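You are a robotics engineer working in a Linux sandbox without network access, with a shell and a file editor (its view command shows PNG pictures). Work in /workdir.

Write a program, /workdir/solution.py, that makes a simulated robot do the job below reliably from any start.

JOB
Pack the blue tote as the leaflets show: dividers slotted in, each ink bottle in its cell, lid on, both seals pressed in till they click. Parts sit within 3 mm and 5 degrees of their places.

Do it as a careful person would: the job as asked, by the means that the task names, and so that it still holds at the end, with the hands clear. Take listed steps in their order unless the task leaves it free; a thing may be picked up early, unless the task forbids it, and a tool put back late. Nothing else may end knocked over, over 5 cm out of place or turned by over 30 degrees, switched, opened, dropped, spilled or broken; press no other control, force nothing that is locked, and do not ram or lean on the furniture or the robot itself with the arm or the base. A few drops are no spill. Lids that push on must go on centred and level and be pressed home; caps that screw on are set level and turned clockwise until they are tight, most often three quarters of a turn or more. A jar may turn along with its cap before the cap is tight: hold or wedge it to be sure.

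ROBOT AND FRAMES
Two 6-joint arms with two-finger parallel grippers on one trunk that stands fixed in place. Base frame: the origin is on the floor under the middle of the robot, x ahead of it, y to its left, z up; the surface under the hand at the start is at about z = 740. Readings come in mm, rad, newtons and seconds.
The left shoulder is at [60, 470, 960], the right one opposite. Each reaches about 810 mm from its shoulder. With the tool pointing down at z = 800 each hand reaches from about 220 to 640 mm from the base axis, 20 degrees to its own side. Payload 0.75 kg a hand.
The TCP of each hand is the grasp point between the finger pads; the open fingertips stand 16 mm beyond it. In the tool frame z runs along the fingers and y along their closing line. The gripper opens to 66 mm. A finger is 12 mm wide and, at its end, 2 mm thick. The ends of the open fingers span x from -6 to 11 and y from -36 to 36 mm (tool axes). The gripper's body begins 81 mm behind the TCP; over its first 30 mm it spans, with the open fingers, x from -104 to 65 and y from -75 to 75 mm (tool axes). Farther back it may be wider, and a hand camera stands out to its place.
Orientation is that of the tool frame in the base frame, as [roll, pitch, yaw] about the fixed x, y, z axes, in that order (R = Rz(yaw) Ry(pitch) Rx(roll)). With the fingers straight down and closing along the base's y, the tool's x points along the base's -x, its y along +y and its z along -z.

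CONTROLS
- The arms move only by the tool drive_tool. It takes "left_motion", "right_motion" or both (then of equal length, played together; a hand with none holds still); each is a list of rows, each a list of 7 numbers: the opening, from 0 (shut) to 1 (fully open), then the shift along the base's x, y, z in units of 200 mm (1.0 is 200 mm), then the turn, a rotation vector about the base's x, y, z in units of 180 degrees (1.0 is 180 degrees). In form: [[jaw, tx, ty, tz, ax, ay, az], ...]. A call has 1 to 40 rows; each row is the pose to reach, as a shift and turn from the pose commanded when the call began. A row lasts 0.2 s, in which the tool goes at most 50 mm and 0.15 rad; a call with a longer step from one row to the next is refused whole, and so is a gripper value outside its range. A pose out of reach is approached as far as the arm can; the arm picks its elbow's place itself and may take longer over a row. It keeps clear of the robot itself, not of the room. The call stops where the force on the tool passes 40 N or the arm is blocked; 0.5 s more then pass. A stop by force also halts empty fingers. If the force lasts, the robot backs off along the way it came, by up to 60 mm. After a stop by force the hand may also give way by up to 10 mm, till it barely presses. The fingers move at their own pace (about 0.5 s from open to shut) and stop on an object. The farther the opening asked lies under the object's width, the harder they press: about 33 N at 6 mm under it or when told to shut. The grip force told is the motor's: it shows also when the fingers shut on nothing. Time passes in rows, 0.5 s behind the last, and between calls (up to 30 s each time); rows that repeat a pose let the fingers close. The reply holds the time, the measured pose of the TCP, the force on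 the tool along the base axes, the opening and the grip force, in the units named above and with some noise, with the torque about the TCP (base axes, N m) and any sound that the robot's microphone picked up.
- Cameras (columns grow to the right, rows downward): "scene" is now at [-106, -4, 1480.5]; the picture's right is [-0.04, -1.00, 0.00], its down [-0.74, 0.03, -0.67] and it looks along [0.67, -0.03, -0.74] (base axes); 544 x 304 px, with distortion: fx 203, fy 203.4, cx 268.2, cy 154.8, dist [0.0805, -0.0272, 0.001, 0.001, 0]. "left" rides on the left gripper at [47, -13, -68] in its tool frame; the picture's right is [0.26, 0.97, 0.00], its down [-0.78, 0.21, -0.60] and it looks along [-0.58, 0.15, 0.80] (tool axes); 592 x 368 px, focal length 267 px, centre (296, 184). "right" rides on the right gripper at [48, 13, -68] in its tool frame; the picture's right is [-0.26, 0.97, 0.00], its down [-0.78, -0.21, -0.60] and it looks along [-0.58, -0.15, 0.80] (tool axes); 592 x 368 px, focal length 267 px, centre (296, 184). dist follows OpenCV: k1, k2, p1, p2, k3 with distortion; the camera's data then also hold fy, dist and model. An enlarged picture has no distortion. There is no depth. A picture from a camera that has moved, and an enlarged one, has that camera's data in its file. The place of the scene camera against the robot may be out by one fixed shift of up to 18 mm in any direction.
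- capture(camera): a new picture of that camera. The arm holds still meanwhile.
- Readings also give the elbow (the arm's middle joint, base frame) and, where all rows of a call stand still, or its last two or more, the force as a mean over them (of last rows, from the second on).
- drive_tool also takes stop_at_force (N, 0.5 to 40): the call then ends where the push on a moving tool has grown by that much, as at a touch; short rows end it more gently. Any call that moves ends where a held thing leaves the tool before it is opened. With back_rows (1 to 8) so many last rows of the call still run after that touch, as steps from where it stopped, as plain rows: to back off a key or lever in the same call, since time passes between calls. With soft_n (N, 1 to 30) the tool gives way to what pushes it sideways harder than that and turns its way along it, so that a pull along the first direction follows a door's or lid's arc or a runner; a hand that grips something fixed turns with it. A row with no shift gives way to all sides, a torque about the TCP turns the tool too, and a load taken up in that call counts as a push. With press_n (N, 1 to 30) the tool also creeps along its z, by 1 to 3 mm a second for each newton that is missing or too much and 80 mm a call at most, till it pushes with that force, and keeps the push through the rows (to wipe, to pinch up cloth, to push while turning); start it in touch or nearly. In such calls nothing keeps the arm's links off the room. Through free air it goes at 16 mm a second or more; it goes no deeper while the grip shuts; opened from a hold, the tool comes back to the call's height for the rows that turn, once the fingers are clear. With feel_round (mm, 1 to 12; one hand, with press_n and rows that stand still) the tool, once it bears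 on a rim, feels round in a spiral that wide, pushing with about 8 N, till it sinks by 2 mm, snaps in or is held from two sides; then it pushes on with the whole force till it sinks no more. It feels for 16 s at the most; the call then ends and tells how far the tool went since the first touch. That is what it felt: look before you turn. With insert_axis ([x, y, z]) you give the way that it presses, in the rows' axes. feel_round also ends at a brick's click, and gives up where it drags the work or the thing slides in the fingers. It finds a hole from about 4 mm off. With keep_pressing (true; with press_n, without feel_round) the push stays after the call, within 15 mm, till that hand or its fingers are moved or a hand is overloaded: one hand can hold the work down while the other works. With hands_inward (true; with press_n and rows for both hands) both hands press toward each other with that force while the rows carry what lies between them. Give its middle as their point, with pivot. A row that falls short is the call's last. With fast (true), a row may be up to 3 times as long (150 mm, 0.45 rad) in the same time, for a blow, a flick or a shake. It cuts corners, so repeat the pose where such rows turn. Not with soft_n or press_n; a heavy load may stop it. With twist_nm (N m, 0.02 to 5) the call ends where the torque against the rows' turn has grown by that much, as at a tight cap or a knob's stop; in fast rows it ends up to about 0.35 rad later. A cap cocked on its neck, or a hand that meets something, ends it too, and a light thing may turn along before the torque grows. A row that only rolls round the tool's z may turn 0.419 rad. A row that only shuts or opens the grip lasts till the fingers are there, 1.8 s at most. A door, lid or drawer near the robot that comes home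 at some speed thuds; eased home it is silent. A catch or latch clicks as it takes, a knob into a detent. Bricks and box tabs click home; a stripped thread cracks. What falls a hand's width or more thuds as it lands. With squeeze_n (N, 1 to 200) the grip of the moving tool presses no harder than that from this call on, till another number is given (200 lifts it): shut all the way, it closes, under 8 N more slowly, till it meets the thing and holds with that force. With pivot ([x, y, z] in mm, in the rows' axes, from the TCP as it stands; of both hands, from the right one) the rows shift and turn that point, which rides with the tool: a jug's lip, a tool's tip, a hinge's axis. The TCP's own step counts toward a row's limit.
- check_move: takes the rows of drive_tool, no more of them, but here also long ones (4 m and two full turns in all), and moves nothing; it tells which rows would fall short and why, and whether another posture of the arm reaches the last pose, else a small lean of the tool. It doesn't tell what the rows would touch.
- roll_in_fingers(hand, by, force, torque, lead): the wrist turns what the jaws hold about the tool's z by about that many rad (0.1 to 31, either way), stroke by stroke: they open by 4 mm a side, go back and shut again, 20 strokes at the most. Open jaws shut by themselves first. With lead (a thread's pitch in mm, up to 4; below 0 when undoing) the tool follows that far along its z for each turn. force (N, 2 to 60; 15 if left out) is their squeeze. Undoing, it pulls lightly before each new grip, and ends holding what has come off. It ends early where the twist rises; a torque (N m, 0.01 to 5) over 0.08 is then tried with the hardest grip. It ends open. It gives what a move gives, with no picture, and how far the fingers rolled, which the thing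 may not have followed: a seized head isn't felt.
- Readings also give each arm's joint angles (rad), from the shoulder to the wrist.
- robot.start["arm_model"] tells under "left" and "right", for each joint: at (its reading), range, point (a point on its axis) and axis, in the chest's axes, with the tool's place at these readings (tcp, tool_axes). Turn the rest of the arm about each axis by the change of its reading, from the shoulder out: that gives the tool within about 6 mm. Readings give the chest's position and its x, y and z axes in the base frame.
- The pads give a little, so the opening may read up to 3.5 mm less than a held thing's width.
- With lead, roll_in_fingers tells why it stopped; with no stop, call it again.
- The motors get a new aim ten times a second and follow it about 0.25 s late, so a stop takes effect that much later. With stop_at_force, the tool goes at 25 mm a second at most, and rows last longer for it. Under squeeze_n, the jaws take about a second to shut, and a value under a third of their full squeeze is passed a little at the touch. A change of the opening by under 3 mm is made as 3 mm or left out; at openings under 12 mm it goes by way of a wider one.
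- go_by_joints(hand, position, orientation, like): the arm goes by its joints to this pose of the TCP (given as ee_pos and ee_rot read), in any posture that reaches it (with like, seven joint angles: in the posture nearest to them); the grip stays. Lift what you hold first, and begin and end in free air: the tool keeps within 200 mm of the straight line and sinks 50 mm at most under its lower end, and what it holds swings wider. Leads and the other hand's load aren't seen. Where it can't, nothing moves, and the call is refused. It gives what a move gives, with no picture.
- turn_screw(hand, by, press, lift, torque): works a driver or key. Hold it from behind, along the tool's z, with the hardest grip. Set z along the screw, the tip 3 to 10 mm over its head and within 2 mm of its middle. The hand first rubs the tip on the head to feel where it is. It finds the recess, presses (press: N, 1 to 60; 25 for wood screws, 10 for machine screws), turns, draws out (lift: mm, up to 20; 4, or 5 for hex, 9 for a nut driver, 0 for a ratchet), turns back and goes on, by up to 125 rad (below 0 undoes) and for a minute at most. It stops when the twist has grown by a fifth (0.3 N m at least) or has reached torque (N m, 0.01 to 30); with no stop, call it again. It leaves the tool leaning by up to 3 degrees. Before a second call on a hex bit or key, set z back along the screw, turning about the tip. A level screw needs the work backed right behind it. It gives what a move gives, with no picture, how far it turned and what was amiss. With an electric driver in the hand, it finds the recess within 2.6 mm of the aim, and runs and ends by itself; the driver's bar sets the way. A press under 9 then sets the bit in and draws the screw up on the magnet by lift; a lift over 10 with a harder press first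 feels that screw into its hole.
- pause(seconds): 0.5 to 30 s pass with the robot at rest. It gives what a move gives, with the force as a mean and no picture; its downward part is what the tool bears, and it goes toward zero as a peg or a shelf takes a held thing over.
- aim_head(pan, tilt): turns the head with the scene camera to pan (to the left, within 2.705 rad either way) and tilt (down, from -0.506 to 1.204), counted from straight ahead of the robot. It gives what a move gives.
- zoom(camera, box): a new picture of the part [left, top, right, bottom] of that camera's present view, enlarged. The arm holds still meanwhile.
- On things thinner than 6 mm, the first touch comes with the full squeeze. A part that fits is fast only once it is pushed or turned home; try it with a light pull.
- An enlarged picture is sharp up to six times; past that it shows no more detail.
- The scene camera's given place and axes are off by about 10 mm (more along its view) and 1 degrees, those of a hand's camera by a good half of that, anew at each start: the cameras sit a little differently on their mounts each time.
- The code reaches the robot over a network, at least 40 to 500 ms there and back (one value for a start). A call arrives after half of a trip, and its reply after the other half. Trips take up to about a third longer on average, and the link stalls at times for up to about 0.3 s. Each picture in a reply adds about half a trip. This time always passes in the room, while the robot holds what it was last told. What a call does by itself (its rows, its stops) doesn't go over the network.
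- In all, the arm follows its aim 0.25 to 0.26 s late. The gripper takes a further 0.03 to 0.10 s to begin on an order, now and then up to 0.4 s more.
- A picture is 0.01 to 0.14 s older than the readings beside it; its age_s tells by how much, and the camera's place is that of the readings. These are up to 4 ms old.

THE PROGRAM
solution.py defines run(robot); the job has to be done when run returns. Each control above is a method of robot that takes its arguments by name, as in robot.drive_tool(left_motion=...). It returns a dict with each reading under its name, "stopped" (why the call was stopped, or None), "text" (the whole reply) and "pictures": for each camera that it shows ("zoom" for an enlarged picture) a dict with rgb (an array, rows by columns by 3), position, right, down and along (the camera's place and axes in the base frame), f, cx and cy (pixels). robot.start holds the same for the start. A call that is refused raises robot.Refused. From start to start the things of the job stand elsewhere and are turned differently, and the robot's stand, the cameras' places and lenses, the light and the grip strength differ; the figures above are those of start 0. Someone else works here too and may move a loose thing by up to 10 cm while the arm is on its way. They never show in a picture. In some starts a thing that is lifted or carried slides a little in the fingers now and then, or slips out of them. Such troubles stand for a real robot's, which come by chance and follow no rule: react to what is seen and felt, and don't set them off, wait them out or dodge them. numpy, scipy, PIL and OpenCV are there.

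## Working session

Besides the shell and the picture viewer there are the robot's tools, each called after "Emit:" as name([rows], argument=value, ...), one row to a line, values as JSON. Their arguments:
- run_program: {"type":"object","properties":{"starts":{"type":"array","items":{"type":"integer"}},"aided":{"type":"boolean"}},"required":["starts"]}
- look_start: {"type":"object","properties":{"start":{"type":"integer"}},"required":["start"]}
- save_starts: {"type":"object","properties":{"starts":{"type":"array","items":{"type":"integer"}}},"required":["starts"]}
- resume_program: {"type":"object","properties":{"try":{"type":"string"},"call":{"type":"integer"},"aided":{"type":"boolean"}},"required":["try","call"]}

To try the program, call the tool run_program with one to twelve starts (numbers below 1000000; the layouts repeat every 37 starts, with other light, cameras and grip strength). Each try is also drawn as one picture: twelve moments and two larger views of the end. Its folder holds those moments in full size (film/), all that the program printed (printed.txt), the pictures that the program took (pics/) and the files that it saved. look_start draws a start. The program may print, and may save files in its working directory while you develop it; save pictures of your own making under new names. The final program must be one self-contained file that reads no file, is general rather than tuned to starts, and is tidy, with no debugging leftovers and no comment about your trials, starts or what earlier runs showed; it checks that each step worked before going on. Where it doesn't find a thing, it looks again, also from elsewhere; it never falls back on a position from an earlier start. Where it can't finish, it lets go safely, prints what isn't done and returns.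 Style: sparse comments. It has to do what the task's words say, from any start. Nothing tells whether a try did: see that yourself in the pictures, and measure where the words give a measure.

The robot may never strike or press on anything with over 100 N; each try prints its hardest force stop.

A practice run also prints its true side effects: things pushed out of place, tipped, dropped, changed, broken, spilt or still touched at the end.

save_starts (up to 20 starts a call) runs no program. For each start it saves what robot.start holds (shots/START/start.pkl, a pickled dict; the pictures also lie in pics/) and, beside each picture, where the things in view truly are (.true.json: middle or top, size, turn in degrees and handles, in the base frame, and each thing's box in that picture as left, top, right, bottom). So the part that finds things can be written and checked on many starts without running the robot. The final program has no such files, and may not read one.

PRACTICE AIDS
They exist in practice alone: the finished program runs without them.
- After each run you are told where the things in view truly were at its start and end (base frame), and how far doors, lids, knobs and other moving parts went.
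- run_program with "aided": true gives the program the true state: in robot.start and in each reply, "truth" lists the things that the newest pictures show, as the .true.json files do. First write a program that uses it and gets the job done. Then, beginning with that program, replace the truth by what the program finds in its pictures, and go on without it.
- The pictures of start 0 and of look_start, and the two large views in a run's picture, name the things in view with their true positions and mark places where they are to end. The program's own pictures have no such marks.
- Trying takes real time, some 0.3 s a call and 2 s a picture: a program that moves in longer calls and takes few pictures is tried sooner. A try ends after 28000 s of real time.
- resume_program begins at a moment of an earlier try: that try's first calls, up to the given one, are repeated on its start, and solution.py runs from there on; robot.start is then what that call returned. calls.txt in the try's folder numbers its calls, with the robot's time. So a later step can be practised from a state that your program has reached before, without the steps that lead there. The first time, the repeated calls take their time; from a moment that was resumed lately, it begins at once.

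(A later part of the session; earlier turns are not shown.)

Emit:
run_program(starts=[39,42,46,47,48,50,52,61,65,67,71,73], aided=true)

```text
start 39: the program ran to its end; ended at 6 s after 6 calls; force stops 0; side effects: none; picture: runs/009_start39/film.png
truly, at the start (base frame, mm): blue tote middle [540.0, 50.0, 783.0], turned -90.0 degrees; long divider middle [423.0, 58.0, 774.0], turned -96.0 degrees; short divider middle [395.0, 139.0, 774.0], turned -96.0 degrees; short divider middle [378.0, -16.0, 774.0], turned -96.0 degrees; short divider middle [359.0, 143.0, 774.0], turned -96.0 degrees; red ink bottle middle [605.0, 394.0, 776.0], turned 12.0 degrees; black ink bottle middle [339.0, 277.0, 776.0], turned -81.0 degrees; yellow ink bottle middle [657.0, 276.0, 776.0], turned 145.0 degrees; green ink bottle middle [561.0, 259.0, 776.0], turned -88.0 degrees; green ink bottle middle [661.0, 179.0, 776.0], turned 138.0 degrees; yellow ink bottle middle [422.0, 431.0, 776.0], turned 41.0 degrees; black ink bottle middle [525.0, 503.0, 776.0], turned 18.0 degrees; red ink bottle middle [508.0, 341.0, 776.0], turned -87.0 degrees; grey tote lid middle [499.0, -338.0, 757.0], turned -146.0 degrees; orange seal middle [289.0, 79.0, 749.0], turned 2.0 degrees; orange seal middle [543.0, -157.0, 749.0], turned 151.0 degrees
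truly, at the end (base frame, mm): blue tote middle [540.0, 50.0, 783.0], turned -90.0 degrees; long divider middle [423.0, 58.0, 774.0], turned -96.0 degrees; short divider middle [395.0, 139.0, 774.0], turned -96.0 degrees; short divider middle [378.0, -16.0, 774.0], turned -96.0 degrees; short divider middle [359.0, 143.0, 774.0], turned -96.0 degrees; red ink bottle middle [605.0, 394.0, 776.0], turned 12.0 degrees; black ink bottle middle [339.0, 277.0, 776.0], turned -81.0 degrees; yellow ink bottle middle [657.0, 276.0, 776.0], turned 145.0 degrees; green ink bottle middle [561.0, 259.0, 776.0], turned -88.0 degrees; green ink bottle middle [661.0, 179.0, 776.0], turned 138.0 degrees; yellow ink bottle middle [422.0, 431.0, 776.0], turned 41.0 degrees; black ink bottle middle [525.0, 503.0, 776.0], turned 18.0 degrees; red ink bottle middle [508.0, 341.0, 776.0], turned -87.0 degrees; grey tote lid middle [499.0, -338.0, 757.0], turned -146.0 degrees; orange seal middle [289.0, 79.0, 749.0], turned 2.0 degrees; seal holder middle [365.0, -155.0, 751.0], turned -90.0 degrees

start 42: the program ran to its end; ended at 8 s after 6 calls; force stops 0; side effects: none; picture: runs/009_start42/film.png
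truly, at the start (base frame, mm): blue tote middle [511.0, -43.0, 783.0], turned -89.0 degrees; long divider middle [386.0, -22.0, 774.0], turned -85.0 degrees; short divider middle [343.0, 52.0, 774.0], turned -85.0 degrees; short divider middle [358.0, -103.0, 774.0], turned -85.0 degrees; short divider middle [308.0, 49.0, 774.0], turned -85.0 degrees; red ink bottle middle [464.0, 226.0, 776.0], turned -149.0 degrees; black ink bottle middle [311.0, 352.0, 776.0], turned 63.0 degrees; yellow ink bottle middle [667.0, 107.0, 776.0], turned 34.0 degrees; green ink bottle middle [348.0, 218.0, 776.0], turned -51.0 degrees; green ink bottle middle [522.0, 418.0, 776.0], turned -2.0 degrees; yellow ink bottle middle [393.0, 322.0, 776.0], turned 180.0 degrees; black ink bottle middle [557.0, 311.0, 776.0], turned 63.0 degrees; red ink bottle middle [611.0, 198.0, 776.0], turned 92.0 degrees; grey tote lid middle [457.0, -412.0, 757.0], turned 9.0 degrees; orange seal middle [499.0, -259.0, 749.0], turned -40.0 degrees; orange seal middle [323.0, -286.0, 749.0], turned 5.0 degrees
truly, at the end (base frame, mm): blue tote middle [511.0, -43.0, 783.0], turned -89.0 degrees; long divider middle [386.0, -22.0, 774.0], turned -85.0 degrees; short divider middle [343.0, 52.0, 774.0], turned -85.0 degrees; short divider middle [358.0, -103.0, 774.0], turned -85.0 degrees; short divider middle [308.0, 49.0, 774.0], turned -85.0 degrees; red ink bottle middle [464.0, 226.0, 776.0], turned -149.0 degrees; black ink bottle middle [311.0, 352.0, 776.0], turned 63.0 degrees; yellow ink bottle middle [667.0, 107.0, 776.0], turned 34.0 degrees; green ink bottle middle [348.0, 218.0, 776.0], turned -51.0 degrees; green ink bottle middle [522.0, 418.0, 776.0], turned -2.0 degrees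; yellow ink bottle middle [393.0, 322.0, 776.0], turned 180.0 degrees; black ink bottle middle [557.0, 311.0, 776.0], turned 63.0 degrees; red ink bottle middle [611.0, 198.0, 776.0], turned 92.0 degrees; grey tote lid middle [457.0, -412.0, 757.0], turned 9.0 degrees; orange seal middle [323.0, -286.0, 749.0], turned 5.0 degrees; seal holder middle [365.0, -255.0, 751.0], turned -90.0 degrees

start 46: the program ran to its end; ended at 8 s after 6 calls; force stops 0; side effects: none; picture: runs/009_start46/film.png
truly, at the start (base frame, mm): blue tote middle [622.0, -193.0, 783.0], turned 91.0 degrees; long divider middle [391.0, -157.0, 774.0], turned -85.0 degrees; short divider middle [349.0, -82.0, 774.0], turned -85.0 degrees; short divider middle [363.0, -237.0, 774.0], turned -85.0 degrees; short divider middle [313.0, -85.0, 774.0], turned -85.0 degrees; red ink bottle middle [492.0, -126.0, 776.0], turned 50.0 degrees; black ink bottle middle [548.0, 259.0, 776.0], turned -81.0 degrees; yellow ink bottle middle [683.0, 165.0, 776.0], turned 70.0 degrees; green ink bottle middle [448.0, 176.0, 776.0], turned 93.0 degrees; green ink bottle middle [470.0, -34.0, 776.0], turned -31.0 degrees; yellow ink bottle middle [453.0, 65.0, 776.0], turned 176.0 degrees; black ink bottle middle [361.0, 232.0, 776.0], turned -144.0 degrees; red ink bottle middle [349.0, 73.0, 776.0], turned -25.0 degrees; grey tote lid middle [508.0, -505.0, 757.0], turned -171.0 degrees; orange seal middle [296.0, -410.0, 749.0], turned 38.0 degrees; orange seal middle [459.0, -373.0, 749.0], turned 0.0 degrees
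truly, at the end (base frame, mm): blue tote middle [622.0, -193.0, 783.0], turned 91.0 degrees; long divider middle [391.0, -157.0, 774.0], turned -85.0 degrees; short divider middle [349.0, -82.0, 774.0], turned -85.0 degrees; short divider middle [363.0, -237.0, 774.0], turned -85.0 degrees; short divider middle [313.0, -85.0, 774.0], turned -85.0 degrees; red ink bottle middle [492.0, -126.0, 776.0], turned 50.0 degrees; black ink bottle middle [548.0, 259.0, 776.0], turned -81.0 degrees; yellow ink bottle middle [683.0, 165.0, 776.0], turned 70.0 degrees; green ink bottle middle [448.0, 176.0, 776.0], turned 93.0 degrees; green ink bottle middle [470.0, -34.0, 776.0], turned -31.0 degrees; yellow ink bottle middle [453.0, 65.0, 776.0], turned 176.0 degrees; black ink bottle middle [361.0, 232.0, 776.0], turned -144.0 degrees; red ink bottle middle [349.0, 73.0, 776.0], turned -25.0 degrees; grey tote lid middle [508.0, -505.0, 757.0], turned -171.0 degrees; orange seal middle [296.0, -410.0, 749.0], turned 38.0 degrees; orange seal middle [459.0, -373.0, 749.0], turned 0.0 degrees

start 47: the program ran to its end; ended at 4 s after 6 calls; force stops 0; side effects: none; picture: runs/009_start47/film.png
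truly, at the start (base frame, mm): blue tote middle [522.0, -148.0, 783.0], turned -98.0 degrees; long divider middle [382.0, -140.0, 774.0], turned -92.0 degrees; short divider middle [349.0, -61.0, 774.0], turned -92.0 degrees; short divider middle [344.0, -217.0, 774.0], turned -92.0 degrees; short divider middle [313.0, -60.0, 774.0], turned -92.0 degrees; red ink bottle middle [573.0, 298.0, 776.0], turned -37.0 degrees; black ink bottle middle [339.0, 68.0, 776.0], turned 2.0 degrees; yellow ink bottle middle [594.0, 79.0, 776.0], turned 9.0 degrees; green ink bottle middle [424.0, 223.0, 776.0], turned -75.0 degrees; green ink bottle middle [538.0, 174.0, 776.0], turned -33.0 degrees; yellow ink bottle middle [335.0, 190.0, 776.0], turned -112.0 degrees; black ink bottle middle [645.0, 167.0, 776.0], turned 52.0 degrees; red ink bottle middle [508.0, 79.0, 776.0], turned 150.0 degrees; grey tote lid middle [493.0, -599.0, 757.0], turned 11.0 degrees; orange seal middle [629.0, -392.0, 749.0], turned -82.0 degrees; orange seal middle [673.0, -141.0, 749.0], turned 84.0 degrees
truly, at the end (base frame, mm): blue tote middle [522.0, -148.0, 783.0], turned -98.0 degrees; long divider middle [382.0, -140.0, 774.0], turned -92.0 degrees; short divider middle [349.0, -61.0, 774.0], turned -92.0 degrees; short divider middle [344.0, -217.0, 774.0], turned -92.0 degrees; short divider middle [313.0, -60.0, 774.0], turned -92.0 degrees; red ink bottle middle [573.0, 298.0, 776.0], turned -37.0 degrees; black ink bottle middle [339.0, 68.0, 776.0], turned 2.0 degrees; yellow ink bottle middle [594.0, 79.0, 776.0], turned 9.0 degrees; green ink bottle middle [424.0, 223.0, 776.0], turned -75.0 degrees; green ink bottle middle [538.0, 174.0, 776.0], turned -33.0 degrees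; yellow ink bottle middle [335.0, 190.0, 776.0], turned -112.0 degrees; black ink bottle middle [645.0, 167.0, 776.0], turned 52.0 degrees; red ink bottle middle [508.0, 79.0, 776.0], turned 150.0 degrees; grey tote lid middle [493.0, -599.0, 757.0], turned 11.0 degrees; orange seal middle [629.0, -392.0, 749.0], turned -82.0 degrees; orange seal middle [673.0, -141.0, 749.0], turned 84.0 degrees

start 48: the program ran to its end; ended at 5 s after 6 calls; force stops 0; side effects: none; picture: runs/009_start48/film.png
truly, at the start (base frame, mm): blue tote middle [648.0, -161.0, 783.0], turned 78.0 degrees; long divider middle [441.0, -117.0, 774.0], turned -86.0 degrees; short divider middle [400.0, -41.0, 774.0], turned -86.0 degrees; short divider middle [410.0, -197.0, 774.0], turned -86.0 degrees; short divider middle [364.0, -43.0, 774.0], turned -86.0 degrees; red ink bottle middle [617.0, 119.0, 776.0], turned -5.0 degrees; black ink bottle middle [456.0, 346.0, 776.0], turned 68.0 degrees; yellow ink bottle middle [719.0, 140.0, 776.0], turned -17.0 degrees; green ink bottle middle [722.0, 338.0, 776.0], turned 123.0 degrees; green ink bottle middle [530.0, 101.0, 776.0], turned 67.0 degrees; yellow ink bottle middle [519.0, 255.0, 776.0], turned -51.0 degrees; black ink bottle middle [646.0, 252.0, 776.0], turned -17.0 degrees; red ink bottle middle [410.0, 244.0, 776.0], turned 64.0 degrees; grey tote lid middle [505.0, -496.0, 757.0], turned -9.0 degrees; orange seal middle [506.0, -250.0, 749.0], turned -63.0 degrees; orange seal middle [386.0, -362.0, 749.0], turned -160.0 degrees
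truly, at the end (base frame, mm): blue tote middle [648.0, -161.0, 783.0], turned 78.0 degrees; long divider middle [441.0, -117.0, 774.0], turned -86.0 degrees; short divider middle [400.0, -41.0, 774.0], turned -86.0 degrees; short divider middle [410.0, -197.0, 774.0], turned -86.0 degrees; short divider middle [364.0, -43.0, 774.0], turned -86.0 degrees; red ink bottle middle [617.0, 119.0, 776.0], turned -5.0 degrees; black ink bottle middle [456.0, 346.0, 776.0], turned 68.0 degrees; yellow ink bottle middle [719.0, 140.0, 776.0], turned -17.0 degrees; green ink bottle middle [722.0, 338.0, 776.0], turned 123.0 degrees; green ink bottle middle [530.0, 101.0, 776.0], turned 67.0 degrees; yellow ink bottle middle [519.0, 255.0, 776.0], turned -51.0 degrees; black ink bottle middle [646.0, 252.0, 776.0], turned -17.0 degrees; red ink bottle middle [410.0, 244.0, 776.0], turned 64.0 degrees; grey tote lid middle [505.0, -496.0, 757.0], turned -9.0 degrees; orange seal middle [386.0, -362.0, 749.0], turned -160.0 degrees; seal holder middle [415.0, -305.0, 751.0], turned -90.0 degrees

start 50: the program ran to its end; ended at 5 s after 6 calls; force stops 0; side effects: none; picture: runs/009_start50/film.png
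truly, at the start (base frame, mm): blue tote middle [520.0, -173.0, 783.0], turned -88.0 degrees; long divider middle [393.0, -132.0, 774.0], turned -86.0 degrees; short divider middle [351.0, -57.0, 774.0], turned -86.0 degrees; short divider middle [363.0, -213.0, 774.0], turned -86.0 degrees; short divider middle [315.0, -60.0, 774.0], turned -86.0 degrees; red ink bottle middle [405.0, 78.0, 776.0], turned 26.0 degrees; black ink bottle middle [321.0, 100.0, 776.0], turned 115.0 degrees; yellow ink bottle middle [508.0, 179.0, 776.0], turned -99.0 degrees; green ink bottle middle [653.0, 178.0, 776.0], turned 175.0 degrees; green ink bottle middle [498.0, 291.0, 776.0], turned 45.0 degrees; yellow ink bottle middle [404.0, 186.0, 776.0], turned 94.0 degrees; black ink bottle middle [658.0, 263.0, 776.0], turned 25.0 degrees; red ink bottle middle [534.0, 77.0, 776.0], turned -102.0 degrees; grey tote lid middle [496.0, -594.0, 757.0], turned 169.0 degrees; orange seal middle [300.0, -433.0, 749.0], turned 67.0 degrees; divider rack middle [357.0, -135.0, 751.0], turned -86.0 degrees
truly, at the end (base frame, mm): blue tote middle [520.0, -173.0, 783.0], turned -88.0 degrees; long divider middle [393.0, -132.0, 774.0], turned -86.0 degrees; short divider middle [351.0, -57.0, 774.0], turned -86.0 degrees; short divider middle [363.0, -213.0, 774.0], turned -86.0 degrees; short divider middle [315.0, -60.0, 774.0], turned -86.0 degrees; red ink bottle middle [405.0, 78.0, 776.0], turned 26.0 degrees; black ink bottle middle [321.0, 100.0, 776.0], turned 115.0 degrees; yellow ink bottle middle [508.0, 179.0, 776.0], turned -99.0 degrees; green ink bottle middle [653.0, 178.0, 776.0], turned 175.0 degrees; green ink bottle middle [498.0, 291.0, 776.0], turned 45.0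 degrees; yellow ink bottle middle [404.0, 186.0, 776.0], turned 94.0 degrees; black ink bottle middle [658.0, 263.0, 776.0], turned 25.0 degrees; red ink bottle middle [534.0, 77.0, 776.0], turned -102.0 degrees; grey tote lid middle [496.0, -594.0, 757.0], turned 169.0 degrees; orange seal middle [300.0, -433.0, 749.0], turned 67.0 degrees; seal holder middle [365.0, -355.0, 751.0], turned -90.0 degrees

start 52: the program ran to its end; ended at 6 s after 6 calls; force stops 0; side effects: none; picture: runs/009_start52/film.png
truly, at the start (base frame, mm): blue tote middle [470.0, -200.0, 783.0], turned -96.0 degrees; long divider middle [351.0, -200.0, 774.0], turned -90.0 degrees; short divider middle [315.0, -122.0, 774.0], turned -90.0 degrees; short divider middle [315.0, -278.0, 774.0], turned -90.0 degrees; short divider middle [279.0, -122.0, 774.0], turned -90.0 degrees; red ink bottle middle [614.0, 82.0, 776.0], turned 31.0 degrees; black ink bottle middle [367.0, 101.0, 776.0], turned -61.0 degrees; yellow ink bottle middle [449.0, 28.0, 776.0], turned 4.0 degrees; green ink bottle middle [373.0, 194.0, 776.0], turned 92.0 degrees; green ink bottle middle [476.0, 184.0, 776.0], turned -174.0 degrees; yellow ink bottle middle [370.0, 298.0, 776.0], turned -107.0 degrees; black ink bottle middle [624.0, -118.0, 776.0], turned -8.0 degrees; red ink bottle middle [300.0, -3.0, 776.0], turned 80.0 degrees; grey tote lid middle [446.0, -535.0, 757.0], turned 6.0 degrees; orange seal middle [294.0, -372.0, 749.0], turned -172.0 degrees; orange seal middle [592.0, -281.0, 749.0], turned -131.0 degrees
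truly, at the end (base frame, mm): blue tote middle [470.0, -200.0, 783.0], turned -96.0 degrees; long divider middle [351.0, -200.0, 774.0], turned -90.0 degrees; short divider middle [315.0, -122.0, 774.0], turned -90.0 degrees; short divider middle [315.0, -278.0, 774.0], turned -90.0 degrees; short divider middle [279.0, -122.0, 774.0], turned -90.0 degrees; red ink bottle middle [614.0, 82.0, 776.0], turned 31.0 degrees; black ink bottle middle [367.0, 101.0, 776.0], turned -61.0 degrees; yellow ink bottle middle [449.0, 28.0, 776.0], turned 4.0 degrees; green ink bottle middle [373.0, 194.0, 776.0], turned 92.0 degrees; green ink bottle middle [476.0, 184.0, 776.0], turned -174.0 degrees; yellow ink bottle middle [370.0, 298.0, 776.0], turned -107.0 degrees; black ink bottle middle [624.0, -118.0, 776.0], turned -8.0 degrees; red ink bottle middle [300.0, -3.0, 776.0], turned 80.0 degrees; grey tote lid middle [446.0, -535.0, 757.0], turned 6.0 degrees; orange seal middle [294.0, -372.0, 749.0], turned -172.0 degrees; seal holder middle [315.0, -405.0, 751.0], turned -90.0 degrees

start 61: the program ran to its end; ended at 6 s after 6 calls; force stops 0; side effects: none; picture: runs/009_start61/film.png
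truly, at the start (base frame, mm): blue tote middle [560.0, -26.0, 783.0], turned -88.0 degrees; long divider middle [406.0, -54.0, 774.0], turned -100.0 degrees; short divider middle [384.0, 29.0, 774.0], turned -100.0 degrees; short divider middle [356.0, -124.0, 774.0], turned -100.0 degrees; short divider middle [349.0, 36.0, 774.0], turned -100.0 degrees; red ink bottle middle [468.0, 356.0, 776.0], turned -165.0 degrees; black ink bottle middle [383.0, 189.0, 776.0], turned -44.0 degrees; yellow ink bottle middle [681.0, 61.0, 776.0], turned -3.0 degrees; green ink bottle middle [332.0, 319.0, 776.0], turned 101.0 degrees; green ink bottle middle [526.0, 185.0, 776.0], turned -90.0 degrees; yellow ink bottle middle [546.0, 366.0, 776.0], turned -169.0 degrees; black ink bottle middle [641.0, 225.0, 776.0], turned 104.0 degrees; red ink bottle middle [515.0, 272.0, 776.0], turned -69.0 degrees; grey tote lid middle [492.0, -408.0, 757.0], turned -1.0 degrees; orange seal middle [465.0, -257.0, 749.0], turned -68.0 degrees; orange seal middle [292.0, -317.0, 749.0], turned 117.0 degrees
truly, at the end (base frame, mm): blue tote middle [560.0, -26.0, 783.0], turned -88.0 degrees; long divider middle [406.0, -54.0, 774.0], turned -100.0 degrees; short divider middle [384.0, 29.0, 774.0], turned -100.0 degrees; short divider middle [356.0, -124.0, 774.0], turned -100.0 degrees; short divider middle [349.0, 36.0, 774.0], turned -100.0 degrees; red ink bottle middle [468.0, 356.0, 776.0], turned -165.0 degrees; black ink bottle middle [383.0, 189.0, 776.0], turned -44.0 degrees; yellow ink bottle middle [681.0, 61.0, 776.0], turned -3.0 degrees; green ink bottle middle [332.0, 319.0, 776.0], turned 101.0 degrees; green ink bottle middle [526.0, 185.0, 776.0], turned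 -90.0 degrees; yellow ink bottle middle [546.0, 366.0, 776.0], turned -169.0 degrees; black ink bottle middle [641.0, 225.0, 776.0], turned 104.0 degrees; red ink bottle middle [515.0, 272.0, 776.0], turned -69.0 degrees; grey tote lid middle [492.0, -408.0, 757.0], turned -1.0 degrees; orange seal middle [465.0, -257.0, 749.0], turned -68.0 degrees; orange seal middle [292.0, -317.0, 749.0], turned 117.0 degrees

start 65: the program ran to its end; ended at 4 s after 6 calls; force stops 0; side effects: none; picture: runs/009_start65/film.png
truly, at the start (base frame, mm): blue tote middle [516.0, -155.0, 783.0], turned -89.0 degrees; long divider middle [401.0, -150.0, 774.0], turned -90.0 degrees; short divider middle [365.0, -72.0, 774.0], turned -90.0 degrees; short divider middle [365.0, -228.0, 774.0], turned -90.0 degrees; short divider middle [329.0, -72.0, 774.0], turned -90.0 degrees; red ink bottle middle [697.0, 166.0, 776.0], turned -85.0 degrees; black ink bottle middle [328.0, 98.0, 776.0], turned 174.0 degrees; yellow ink bottle middle [590.0, 87.0, 776.0], turned -128.0 degrees; green ink bottle middle [513.0, 306.0, 776.0], turned 173.0 degrees; green ink bottle middle [439.0, 88.0, 776.0], turned -44.0 degrees; yellow ink bottle middle [327.0, 246.0, 776.0], turned -16.0 degrees; black ink bottle middle [444.0, 221.0, 776.0], turned -172.0 degrees; red ink bottle middle [640.0, -175.0, 776.0], turned 25.0 degrees; grey tote lid middle [477.0, -593.0, 757.0], turned 21.0 degrees; orange seal middle [284.0, -30.0, 749.0], turned -58.0 degrees; divider rack middle [365.0, -150.0, 751.0], turned -90.0 degrees
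truly, at the end (base frame, mm): blue tote middle [516.0, -155.0, 783.0], turned -89.0 degrees; long divider middle [401.0, -150.0, 774.0], turned -90.0 degrees; short divider middle [365.0, -72.0, 774.0], turned -90.0 degrees; short divider middle [365.0, -228.0, 774.0], turned -90.0 degrees; short divider middle [329.0, -72.0, 774.0], turned -90.0 degrees; red ink bottle middle [697.0, 166.0, 776.0], turned -85.0 degrees; black ink bottle middle [328.0, 98.0, 776.0], turned 174.0 degrees; yellow ink bottle middle [590.0, 87.0, 776.0], turned -128.0 degrees; green ink bottle middle [513.0, 306.0, 776.0], turned 173.0 degrees; green ink bottle middle [439.0, 88.0, 776.0], turned -44.0 degrees; yellow ink bottle middle [327.0, 246.0, 776.0], turned -16.0 degrees; black ink bottle middle [444.0, 221.0, 776.0], turned -172.0 degrees; red ink bottle middle [640.0, -175.0, 776.0], turned 25.0 degrees; grey tote lid middle [477.0, -593.0, 757.0], turned 21.0 degrees; orange seal middle [284.0, -30.0, 749.0], turned -58.0 degrees; seal holder middle [365.0, -355.0, 751.0], turned -90.0 degrees

start 67: the program ran to its end; ended at 6 s after 6 calls; force stops 0; side effects: none; picture: runs/009_start67/film.png
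truly, at the start (base frame, mm): blue tote middle [563.0, -69.0, 783.0], turned -94.0 degrees; long divider middle [382.0, -56.0, 774.0], turned -86.0 degrees; short divider middle [341.0, 19.0, 774.0], turned -86.0 degrees; short divider middle [352.0, -136.0, 774.0], turned -86.0 degrees; short divider middle [305.0, 17.0, 774.0], turned -86.0 degrees; red ink bottle middle [449.0, 182.0, 776.0], turned 84.0 degrees; black ink bottle middle [333.0, 180.0, 776.0], turned 90.0 degrees; yellow ink bottle middle [495.0, 285.0, 776.0], turned -110.0 degrees; green ink bottle middle [370.0, 264.0, 776.0], turned 13.0 degrees; green ink bottle middle [503.0, 388.0, 776.0], turned -94.0 degrees; yellow ink bottle middle [376.0, 373.0, 776.0], turned -53.0 degrees; black ink bottle middle [653.0, 275.0, 776.0], turned -122.0 degrees; red ink bottle middle [587.0, 195.0, 776.0], turned -9.0 degrees; grey tote lid middle [479.0, -464.0, 757.0], turned -7.0 degrees; orange seal middle [582.0, -320.0, 749.0], turned -11.0 degrees; orange seal middle [446.0, -54.0, 749.0], turned 31.0 degrees
truly, at the end (base frame, mm): blue tote middle [563.0, -69.0, 783.0], turned -94.0 degrees; long divider middle [382.0, -56.0, 774.0], turned -86.0 degrees; short divider middle [341.0, 19.0, 774.0], turned -86.0 degrees; short divider middle [352.0, -136.0, 774.0], turned -86.0 degrees; short divider middle [305.0, 17.0, 774.0], turned -86.0 degrees; red ink bottle middle [449.0, 182.0, 776.0], turned 84.0 degrees; black ink bottle middle [333.0, 180.0, 776.0], turned 90.0 degrees; yellow ink bottle middle [495.0, 285.0, 776.0], turned -110.0 degrees; green ink bottle middle [370.0, 264.0, 776.0], turned 13.0 degrees; green ink bottle middle [503.0, 388.0, 776.0], turned -94.0 degrees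; yellow ink bottle middle [376.0, 373.0, 776.0], turned -53.0 degrees; black ink bottle middle [653.0, 275.0, 776.0], turned -122.0 degrees; red ink bottle middle [587.0, 195.0, 776.0], turned -9.0 degrees; grey tote lid middle [479.0, -464.0, 757.0], turned -7.0 degrees; orange seal middle [582.0, -320.0, 749.0], turned -11.0 degrees; orange seal middle [446.0, -54.0, 749.0], turned 31.0 degrees

start 71: the program ran to its end; ended at 5 s after 6 calls; force stops 0; side effects: none; picture: runs/009_start71/film.png
truly, at the start (base frame, mm): blue tote middle [540.0, -150.0, 783.0], turned -90.0 degrees; long divider middle [384.0, -155.0, 774.0], turned -93.0 degrees; short divider middle [351.0, -75.0, 774.0], turned -93.0 degrees; short divider middle [344.0, -231.0, 774.0], turned -93.0 degrees; short divider middle [315.0, -73.0, 774.0], turned -93.0 degrees; red ink bottle middle [625.0, 158.0, 776.0], turned -76.0 degrees; black ink bottle middle [474.0, 233.0, 776.0], turned 73.0 degrees; yellow ink bottle middle [663.0, 58.0, 776.0], turned 59.0 degrees; green ink bottle middle [340.0, 76.0, 776.0], turned 45.0 degrees; green ink bottle middle [434.0, 82.0, 776.0], turned 168.0 degrees; yellow ink bottle middle [324.0, 208.0, 776.0], turned -98.0 degrees; black ink bottle middle [676.0, -74.0, 776.0], turned -82.0 degrees; red ink bottle middle [655.0, 289.0, 776.0], turned 171.0 degrees; grey tote lid middle [568.0, -535.0, 757.0], turned 89.0 degrees; orange seal middle [454.0, -354.0, 749.0], turned 8.0 degrees; orange seal middle [445.0, -229.0, 749.0], turned 2.0 degrees
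truly, at the end (base frame, mm): blue tote middle [540.0, -150.0, 783.0], turned -90.0 degrees; long divider middle [384.0, -155.0, 774.0], turned -93.0 degrees; short divider middle [351.0, -75.0, 774.0], turned -93.0 degrees; short divider middle [344.0, -231.0, 774.0], turned -93.0 degrees; short divider middle [315.0, -73.0, 774.0], turned -93.0 degrees; red ink bottle middle [625.0, 158.0, 776.0], turned -76.0 degrees; black ink bottle middle [474.0, 233.0, 776.0], turned 73.0 degrees; yellow ink bottle middle [663.0, 58.0, 776.0], turned 59.0 degrees; green ink bottle middle [340.0, 76.0, 776.0], turned 45.0 degrees; green ink bottle middle [434.0, 82.0, 776.0], turned 168.0 degrees; yellow ink bottle middle [324.0, 208.0, 776.0], turned -98.0 degrees; black ink bottle middle [676.0, -74.0, 776.0], turned -82.0 degrees; red ink bottle middle [655.0, 289.0, 776.0], turned 171.0 degrees; grey tote lid middle [568.0, -535.0, 757.0], turned 89.0 degrees; orange seal middle [454.0, -354.0, 749.0], turned 8.0 degrees; orange seal middle [445.0, -229.0, 749.0], turned 2.0 degrees

start 73: the program ran to its end; ended at 4 s after 6 calls; force stops 0; side effects: none; picture: runs/009_start73/film.png
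truly, at the start (base frame, mm): blue tote middle [523.0, 59.0, 783.0], turned -99.0 degrees; long divider middle [382.0, 46.0, 774.0], turned -90.0 degrees; short divider middle [347.0, 124.0, 774.0], turned -90.0 degrees; short divider middle [346.0, -32.0, 774.0], turned -90.0 degrees; short divider middle [311.0, 125.0, 774.0], turned -90.0 degrees; red ink bottle middle [588.0, 274.0, 776.0], turned 5.0 degrees; black ink bottle middle [428.0, 309.0, 776.0], turned 151.0 degrees; yellow ink bottle middle [560.0, 378.0, 776.0], turned 142.0 degrees; green ink bottle middle [425.0, 411.0, 776.0], turned 177.0 degrees; green ink bottle middle [666.0, 256.0, 776.0], turned 18.0 degrees; yellow ink bottle middle [457.0, 511.0, 776.0], turned 169.0 degrees; black ink bottle middle [563.0, 483.0, 776.0], turned 111.0 degrees; red ink bottle middle [512.0, 288.0, 776.0], turned -102.0 degrees; grey tote lid middle [462.0, -398.0, 757.0], turned -34.0 degrees; orange seal middle [298.0, -154.0, 749.0], turned -75.0 degrees; orange seal middle [551.0, -181.0, 749.0], turned -55.0 degrees
truly, at the end (base frame, mm): blue tote middle [523.0, 59.0, 783.0], turned -99.0 degrees; long divider middle [382.0, 46.0, 774.0], turned -90.0 degrees; short divider middle [347.0, 124.0, 774.0], turned -90.0 degrees; short divider middle [346.0, -32.0, 774.0], turned -90.0 degrees; short divider middle [311.0, 125.0, 774.0], turned -90.0 degrees; red ink bottle middle [588.0, 274.0, 776.0], turned 5.0 degrees; black ink bottle middle [428.0, 309.0, 776.0], turned 151.0 degrees; yellow ink bottle middle [560.0, 378.0, 776.0], turned 142.0 degrees; green ink bottle middle [425.0, 411.0, 776.0], turned 177.0 degrees; green ink bottle middle [666.0, 256.0, 776.0], turned 18.0 degrees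; yellow ink bottle middle [457.0, 511.0, 776.0], turned 169.0 degrees; black ink bottle middle [563.0, 483.0, 776.0], turned 111.0 degrees; red ink bottle middle [512.0, 288.0, 776.0], turned -102.0 degrees; grey tote lid middle [462.0, -398.0, 757.0], turned -34.0 degrees; orange seal middle [298.0, -154.0, 749.0], turned -75.0 degrees; orange seal middle [551.0, -181.0, 749.0], turned -55.0 degrees
```

```bash
cd /workdir; ls; ls dev src runs | head -80; cat src/a_base.py
```

```text
dev
pics
runs
shots
solution.py
src
start0
dev:
all_scene.py
edge0.py
fit_arm.py
fit_fing.py
fit_tote.py
j0.py
kin0.py
layouts.png
layouts.py
lib0.py
m.png
mont.py
mounts.pkl
showlog.py
t.py
tote_fits.pkl

runs:
002_start1
004_start1
005_start1
006_start1
007_start1
008_start1
008_start3
008_start6
009_start39
009_start42
009_start46
009_start47
009_start48
009_start50
009_start52
009_start61
009_start65
009_start67
009_start71
009_start73

src:
a_base.py
"""Packs the blue tote: dividers, ink bottles, lid and seals.

Poses are 4x4 matrices in the base frame (mm). Every part is located by fitting its known
shape to the edges in a picture; the same fits calibrate the arms and the cameras.
"""
import itertools

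import cv2
import numpy as np
from scipy.spatial.transform import Rotation

TABLE = 740.0
HANDS = ("left", "right")
SIDE = {"left": -1, "right": 1}
X, Y, Z = np.eye(3)
DEG = np.pi / 180


class Trouble(Exception):
    """A step did not work."""


# ---------------------------------------------------------------- geometry

def rx(a):
    c, s = np.cos(a), np.sin(a)
    return np.array([[1, 0, 0], [0, c, -s], [0, s, c]])


def ry(a):
    c, s = np.cos(a), np.sin(a)
    return np.array([[c, 0, s], [0, 1, 0], [-s, 0, c]])


def rz(a):
    c, s = np.cos(a), np.sin(a)
    return np.array([[c, -s, 0], [s, c, 0], [0, 0, 1]])


def turn(v):
    return cv2.Rodrigues(np.array(v, float))[0]


def rotvec(R):
    v = 0.5 * np.array([R[2, 1] - R[1, 2], R[0, 2] - R[2, 0], R[1, 0] - R[0, 1]])
    s, c = np.linalg.norm(v), (np.trace(R) - 1) / 2
    if c < -0.9:
        return Rotation.from_matrix(R).as_rotvec()
    return v * (np.arctan2(s, c) / s if s > 1e-12 else 1)


def pose(p=(0, 0, 0), R=None):
    T = np.eye(4)
    T[:3, 3] = p
    if R is not None:
        T[:3, :3] = R
    return T


def flat(x, y, yaw, z=TABLE):
    return pose((x, y, z), rz(yaw))


def inv(T):
    return pose(-T[:3, :3].T @ T[:3, 3], T[:3, :3].T)


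def apply(T, P):
    return np.asarray(P, float) @ T[:3, :3].T + T[:3, 3]


def nudge(v):
    return pose(v[:3], turn(v[3:]))


def gap(A, B):
    """The shift and turn, in A's axes, that lead from A to B."""
    D = inv(A) @ B
    return np.r_[D[:3, 3], rotvec(D[:3, :3])]


def shifted(T, d):
    return pose(d) @ T


def yaw_of(T):
    return np.arctan2(T[1, 0], T[0, 0])


def wrap(a, period=2 * np.pi):
    return (a + period / 2) % period - period / 2


def unit(v):
    v = np.asarray(v, float)
    return v / (np.linalg.norm(v, axis=-1, keepdims=True) + 1e-12)


def norm(v):
    return float(np.linalg.norm(v))


# ---------------------------------------------------------------- arm kinematics

SHOULDER = {"left": np.array([60.0, 470, 960]), "right": np.array([60.0, -470, 960])}
UPPER, FORE, HAND = np.hypot(60, 300), 300.0, 199.8
CRANK = np.arctan2(60, 300)
TOOL_AXES = np.array([[0, 0, 1.0], [0, 1, 0], [-1, 0, 0]])
DOWN = np.diag([-1.0, 1, -1])
LOW = np.array([-2.0, -1.2, 0.2, -2.2, 0.3, -2.95])
HIGH = np.array([2.0, 1.15, 2.7, 2.2, 2.12, 2.95])


def links(hand, q):
    """Elbow, wrist and tool pose at the joint angles q."""
    side = SIDE[hand]
    base = rz(side * q[0])
    elbow = SHOULDER[hand] + base @ ry(q[1]) @ [60.0, 0, 300]
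    fore = base @ ry(q[1] + q[2] - np.pi / 2)
    wrist = elbow + FORE * fore[:, 0]
    R = fore @ rx(side * q[3]) @ ry(q[4]) @ rx(side * q[5])
    return elbow, wrist, pose(wrist + HAND * R[:, 0], R @ TOOL_AXES)


def forward(hand, q):
    return links(hand, q)[2]


def inverse(hand, T):
    """Joint angles for the tool pose T, or None out of reach."""
    side = SIDE[hand]
    d = T[:3, 3] - HAND * T[:3, 2] - SHOULDER[hand]
    span = norm(d)
    if not 120 < span < UPPER + FORE - 1:
        return None
    azimuth, rise = np.arctan2(d[1], d[0]), np.arctan2(d[2], np.hypot(d[0], d[1]))
    q1 = np.pi / 2 - CRANK - rise - np.arccos((UPPER ** 2 + span ** 2 - FORE ** 2) / (2 * UPPER * span))
    q2 = np.pi / 2 - q1 - rise + np.arccos((FORE ** 2 + span ** 2 - UPPER ** 2) / (2 * FORE * span))
    M = (rz(azimuth) @ ry(q1 + q2 - np.pi / 2)).T @ T[:3, :3] @ TOOL_AXES.T
    return np.array([side * azimuth, q1, q2, side * np.arctan2(M[1, 0], -M[2, 0]),
                     np.arccos(np.clip(M[0, 0], -1, 1)), side * np.arctan2(M[0, 1], M[0, 2])])


def loads(hand, q, extra=0.0):
    """Gravity's torque on each joint, in units of that on a level, stretched shoulder."""
    elbow, wrist, T = links(hand, q)
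    side, shoulder = SIDE[hand], SHOULDER[hand]
    base = rz(side * q[0])
    fore = base @ ry(q[1] + q[2] - np.pi / 2)
    grip = T[:3, 3] - 110 * T[:3, 2] - 10 * T[:3, 0]
    masses = [(0.7, 0.3 * shoulder + 0.7 * elbow, 1), (0.75, (elbow + wrist) / 2, 2),
              (0.8, grip, 5), (extra, T[:3, 3], 5)]
    joints = [(shoulder, side * Z), (shoulder, base[:, 1]), (elbow, base[:, 1]), (wrist, side * fore[:, 0]),
              (wrist, (fore @ rx(side * q[3]))[:, 1]), (wrist, side * T[:3, 2])]
    return np.array([sum(m * (a[1] * (p[0] - o[0]) - a[0] * (p[1] - o[1])) for m, p, last in masses if j <= last)
                     for j, (o, a) in enumerate(joints)]) / 1000
```

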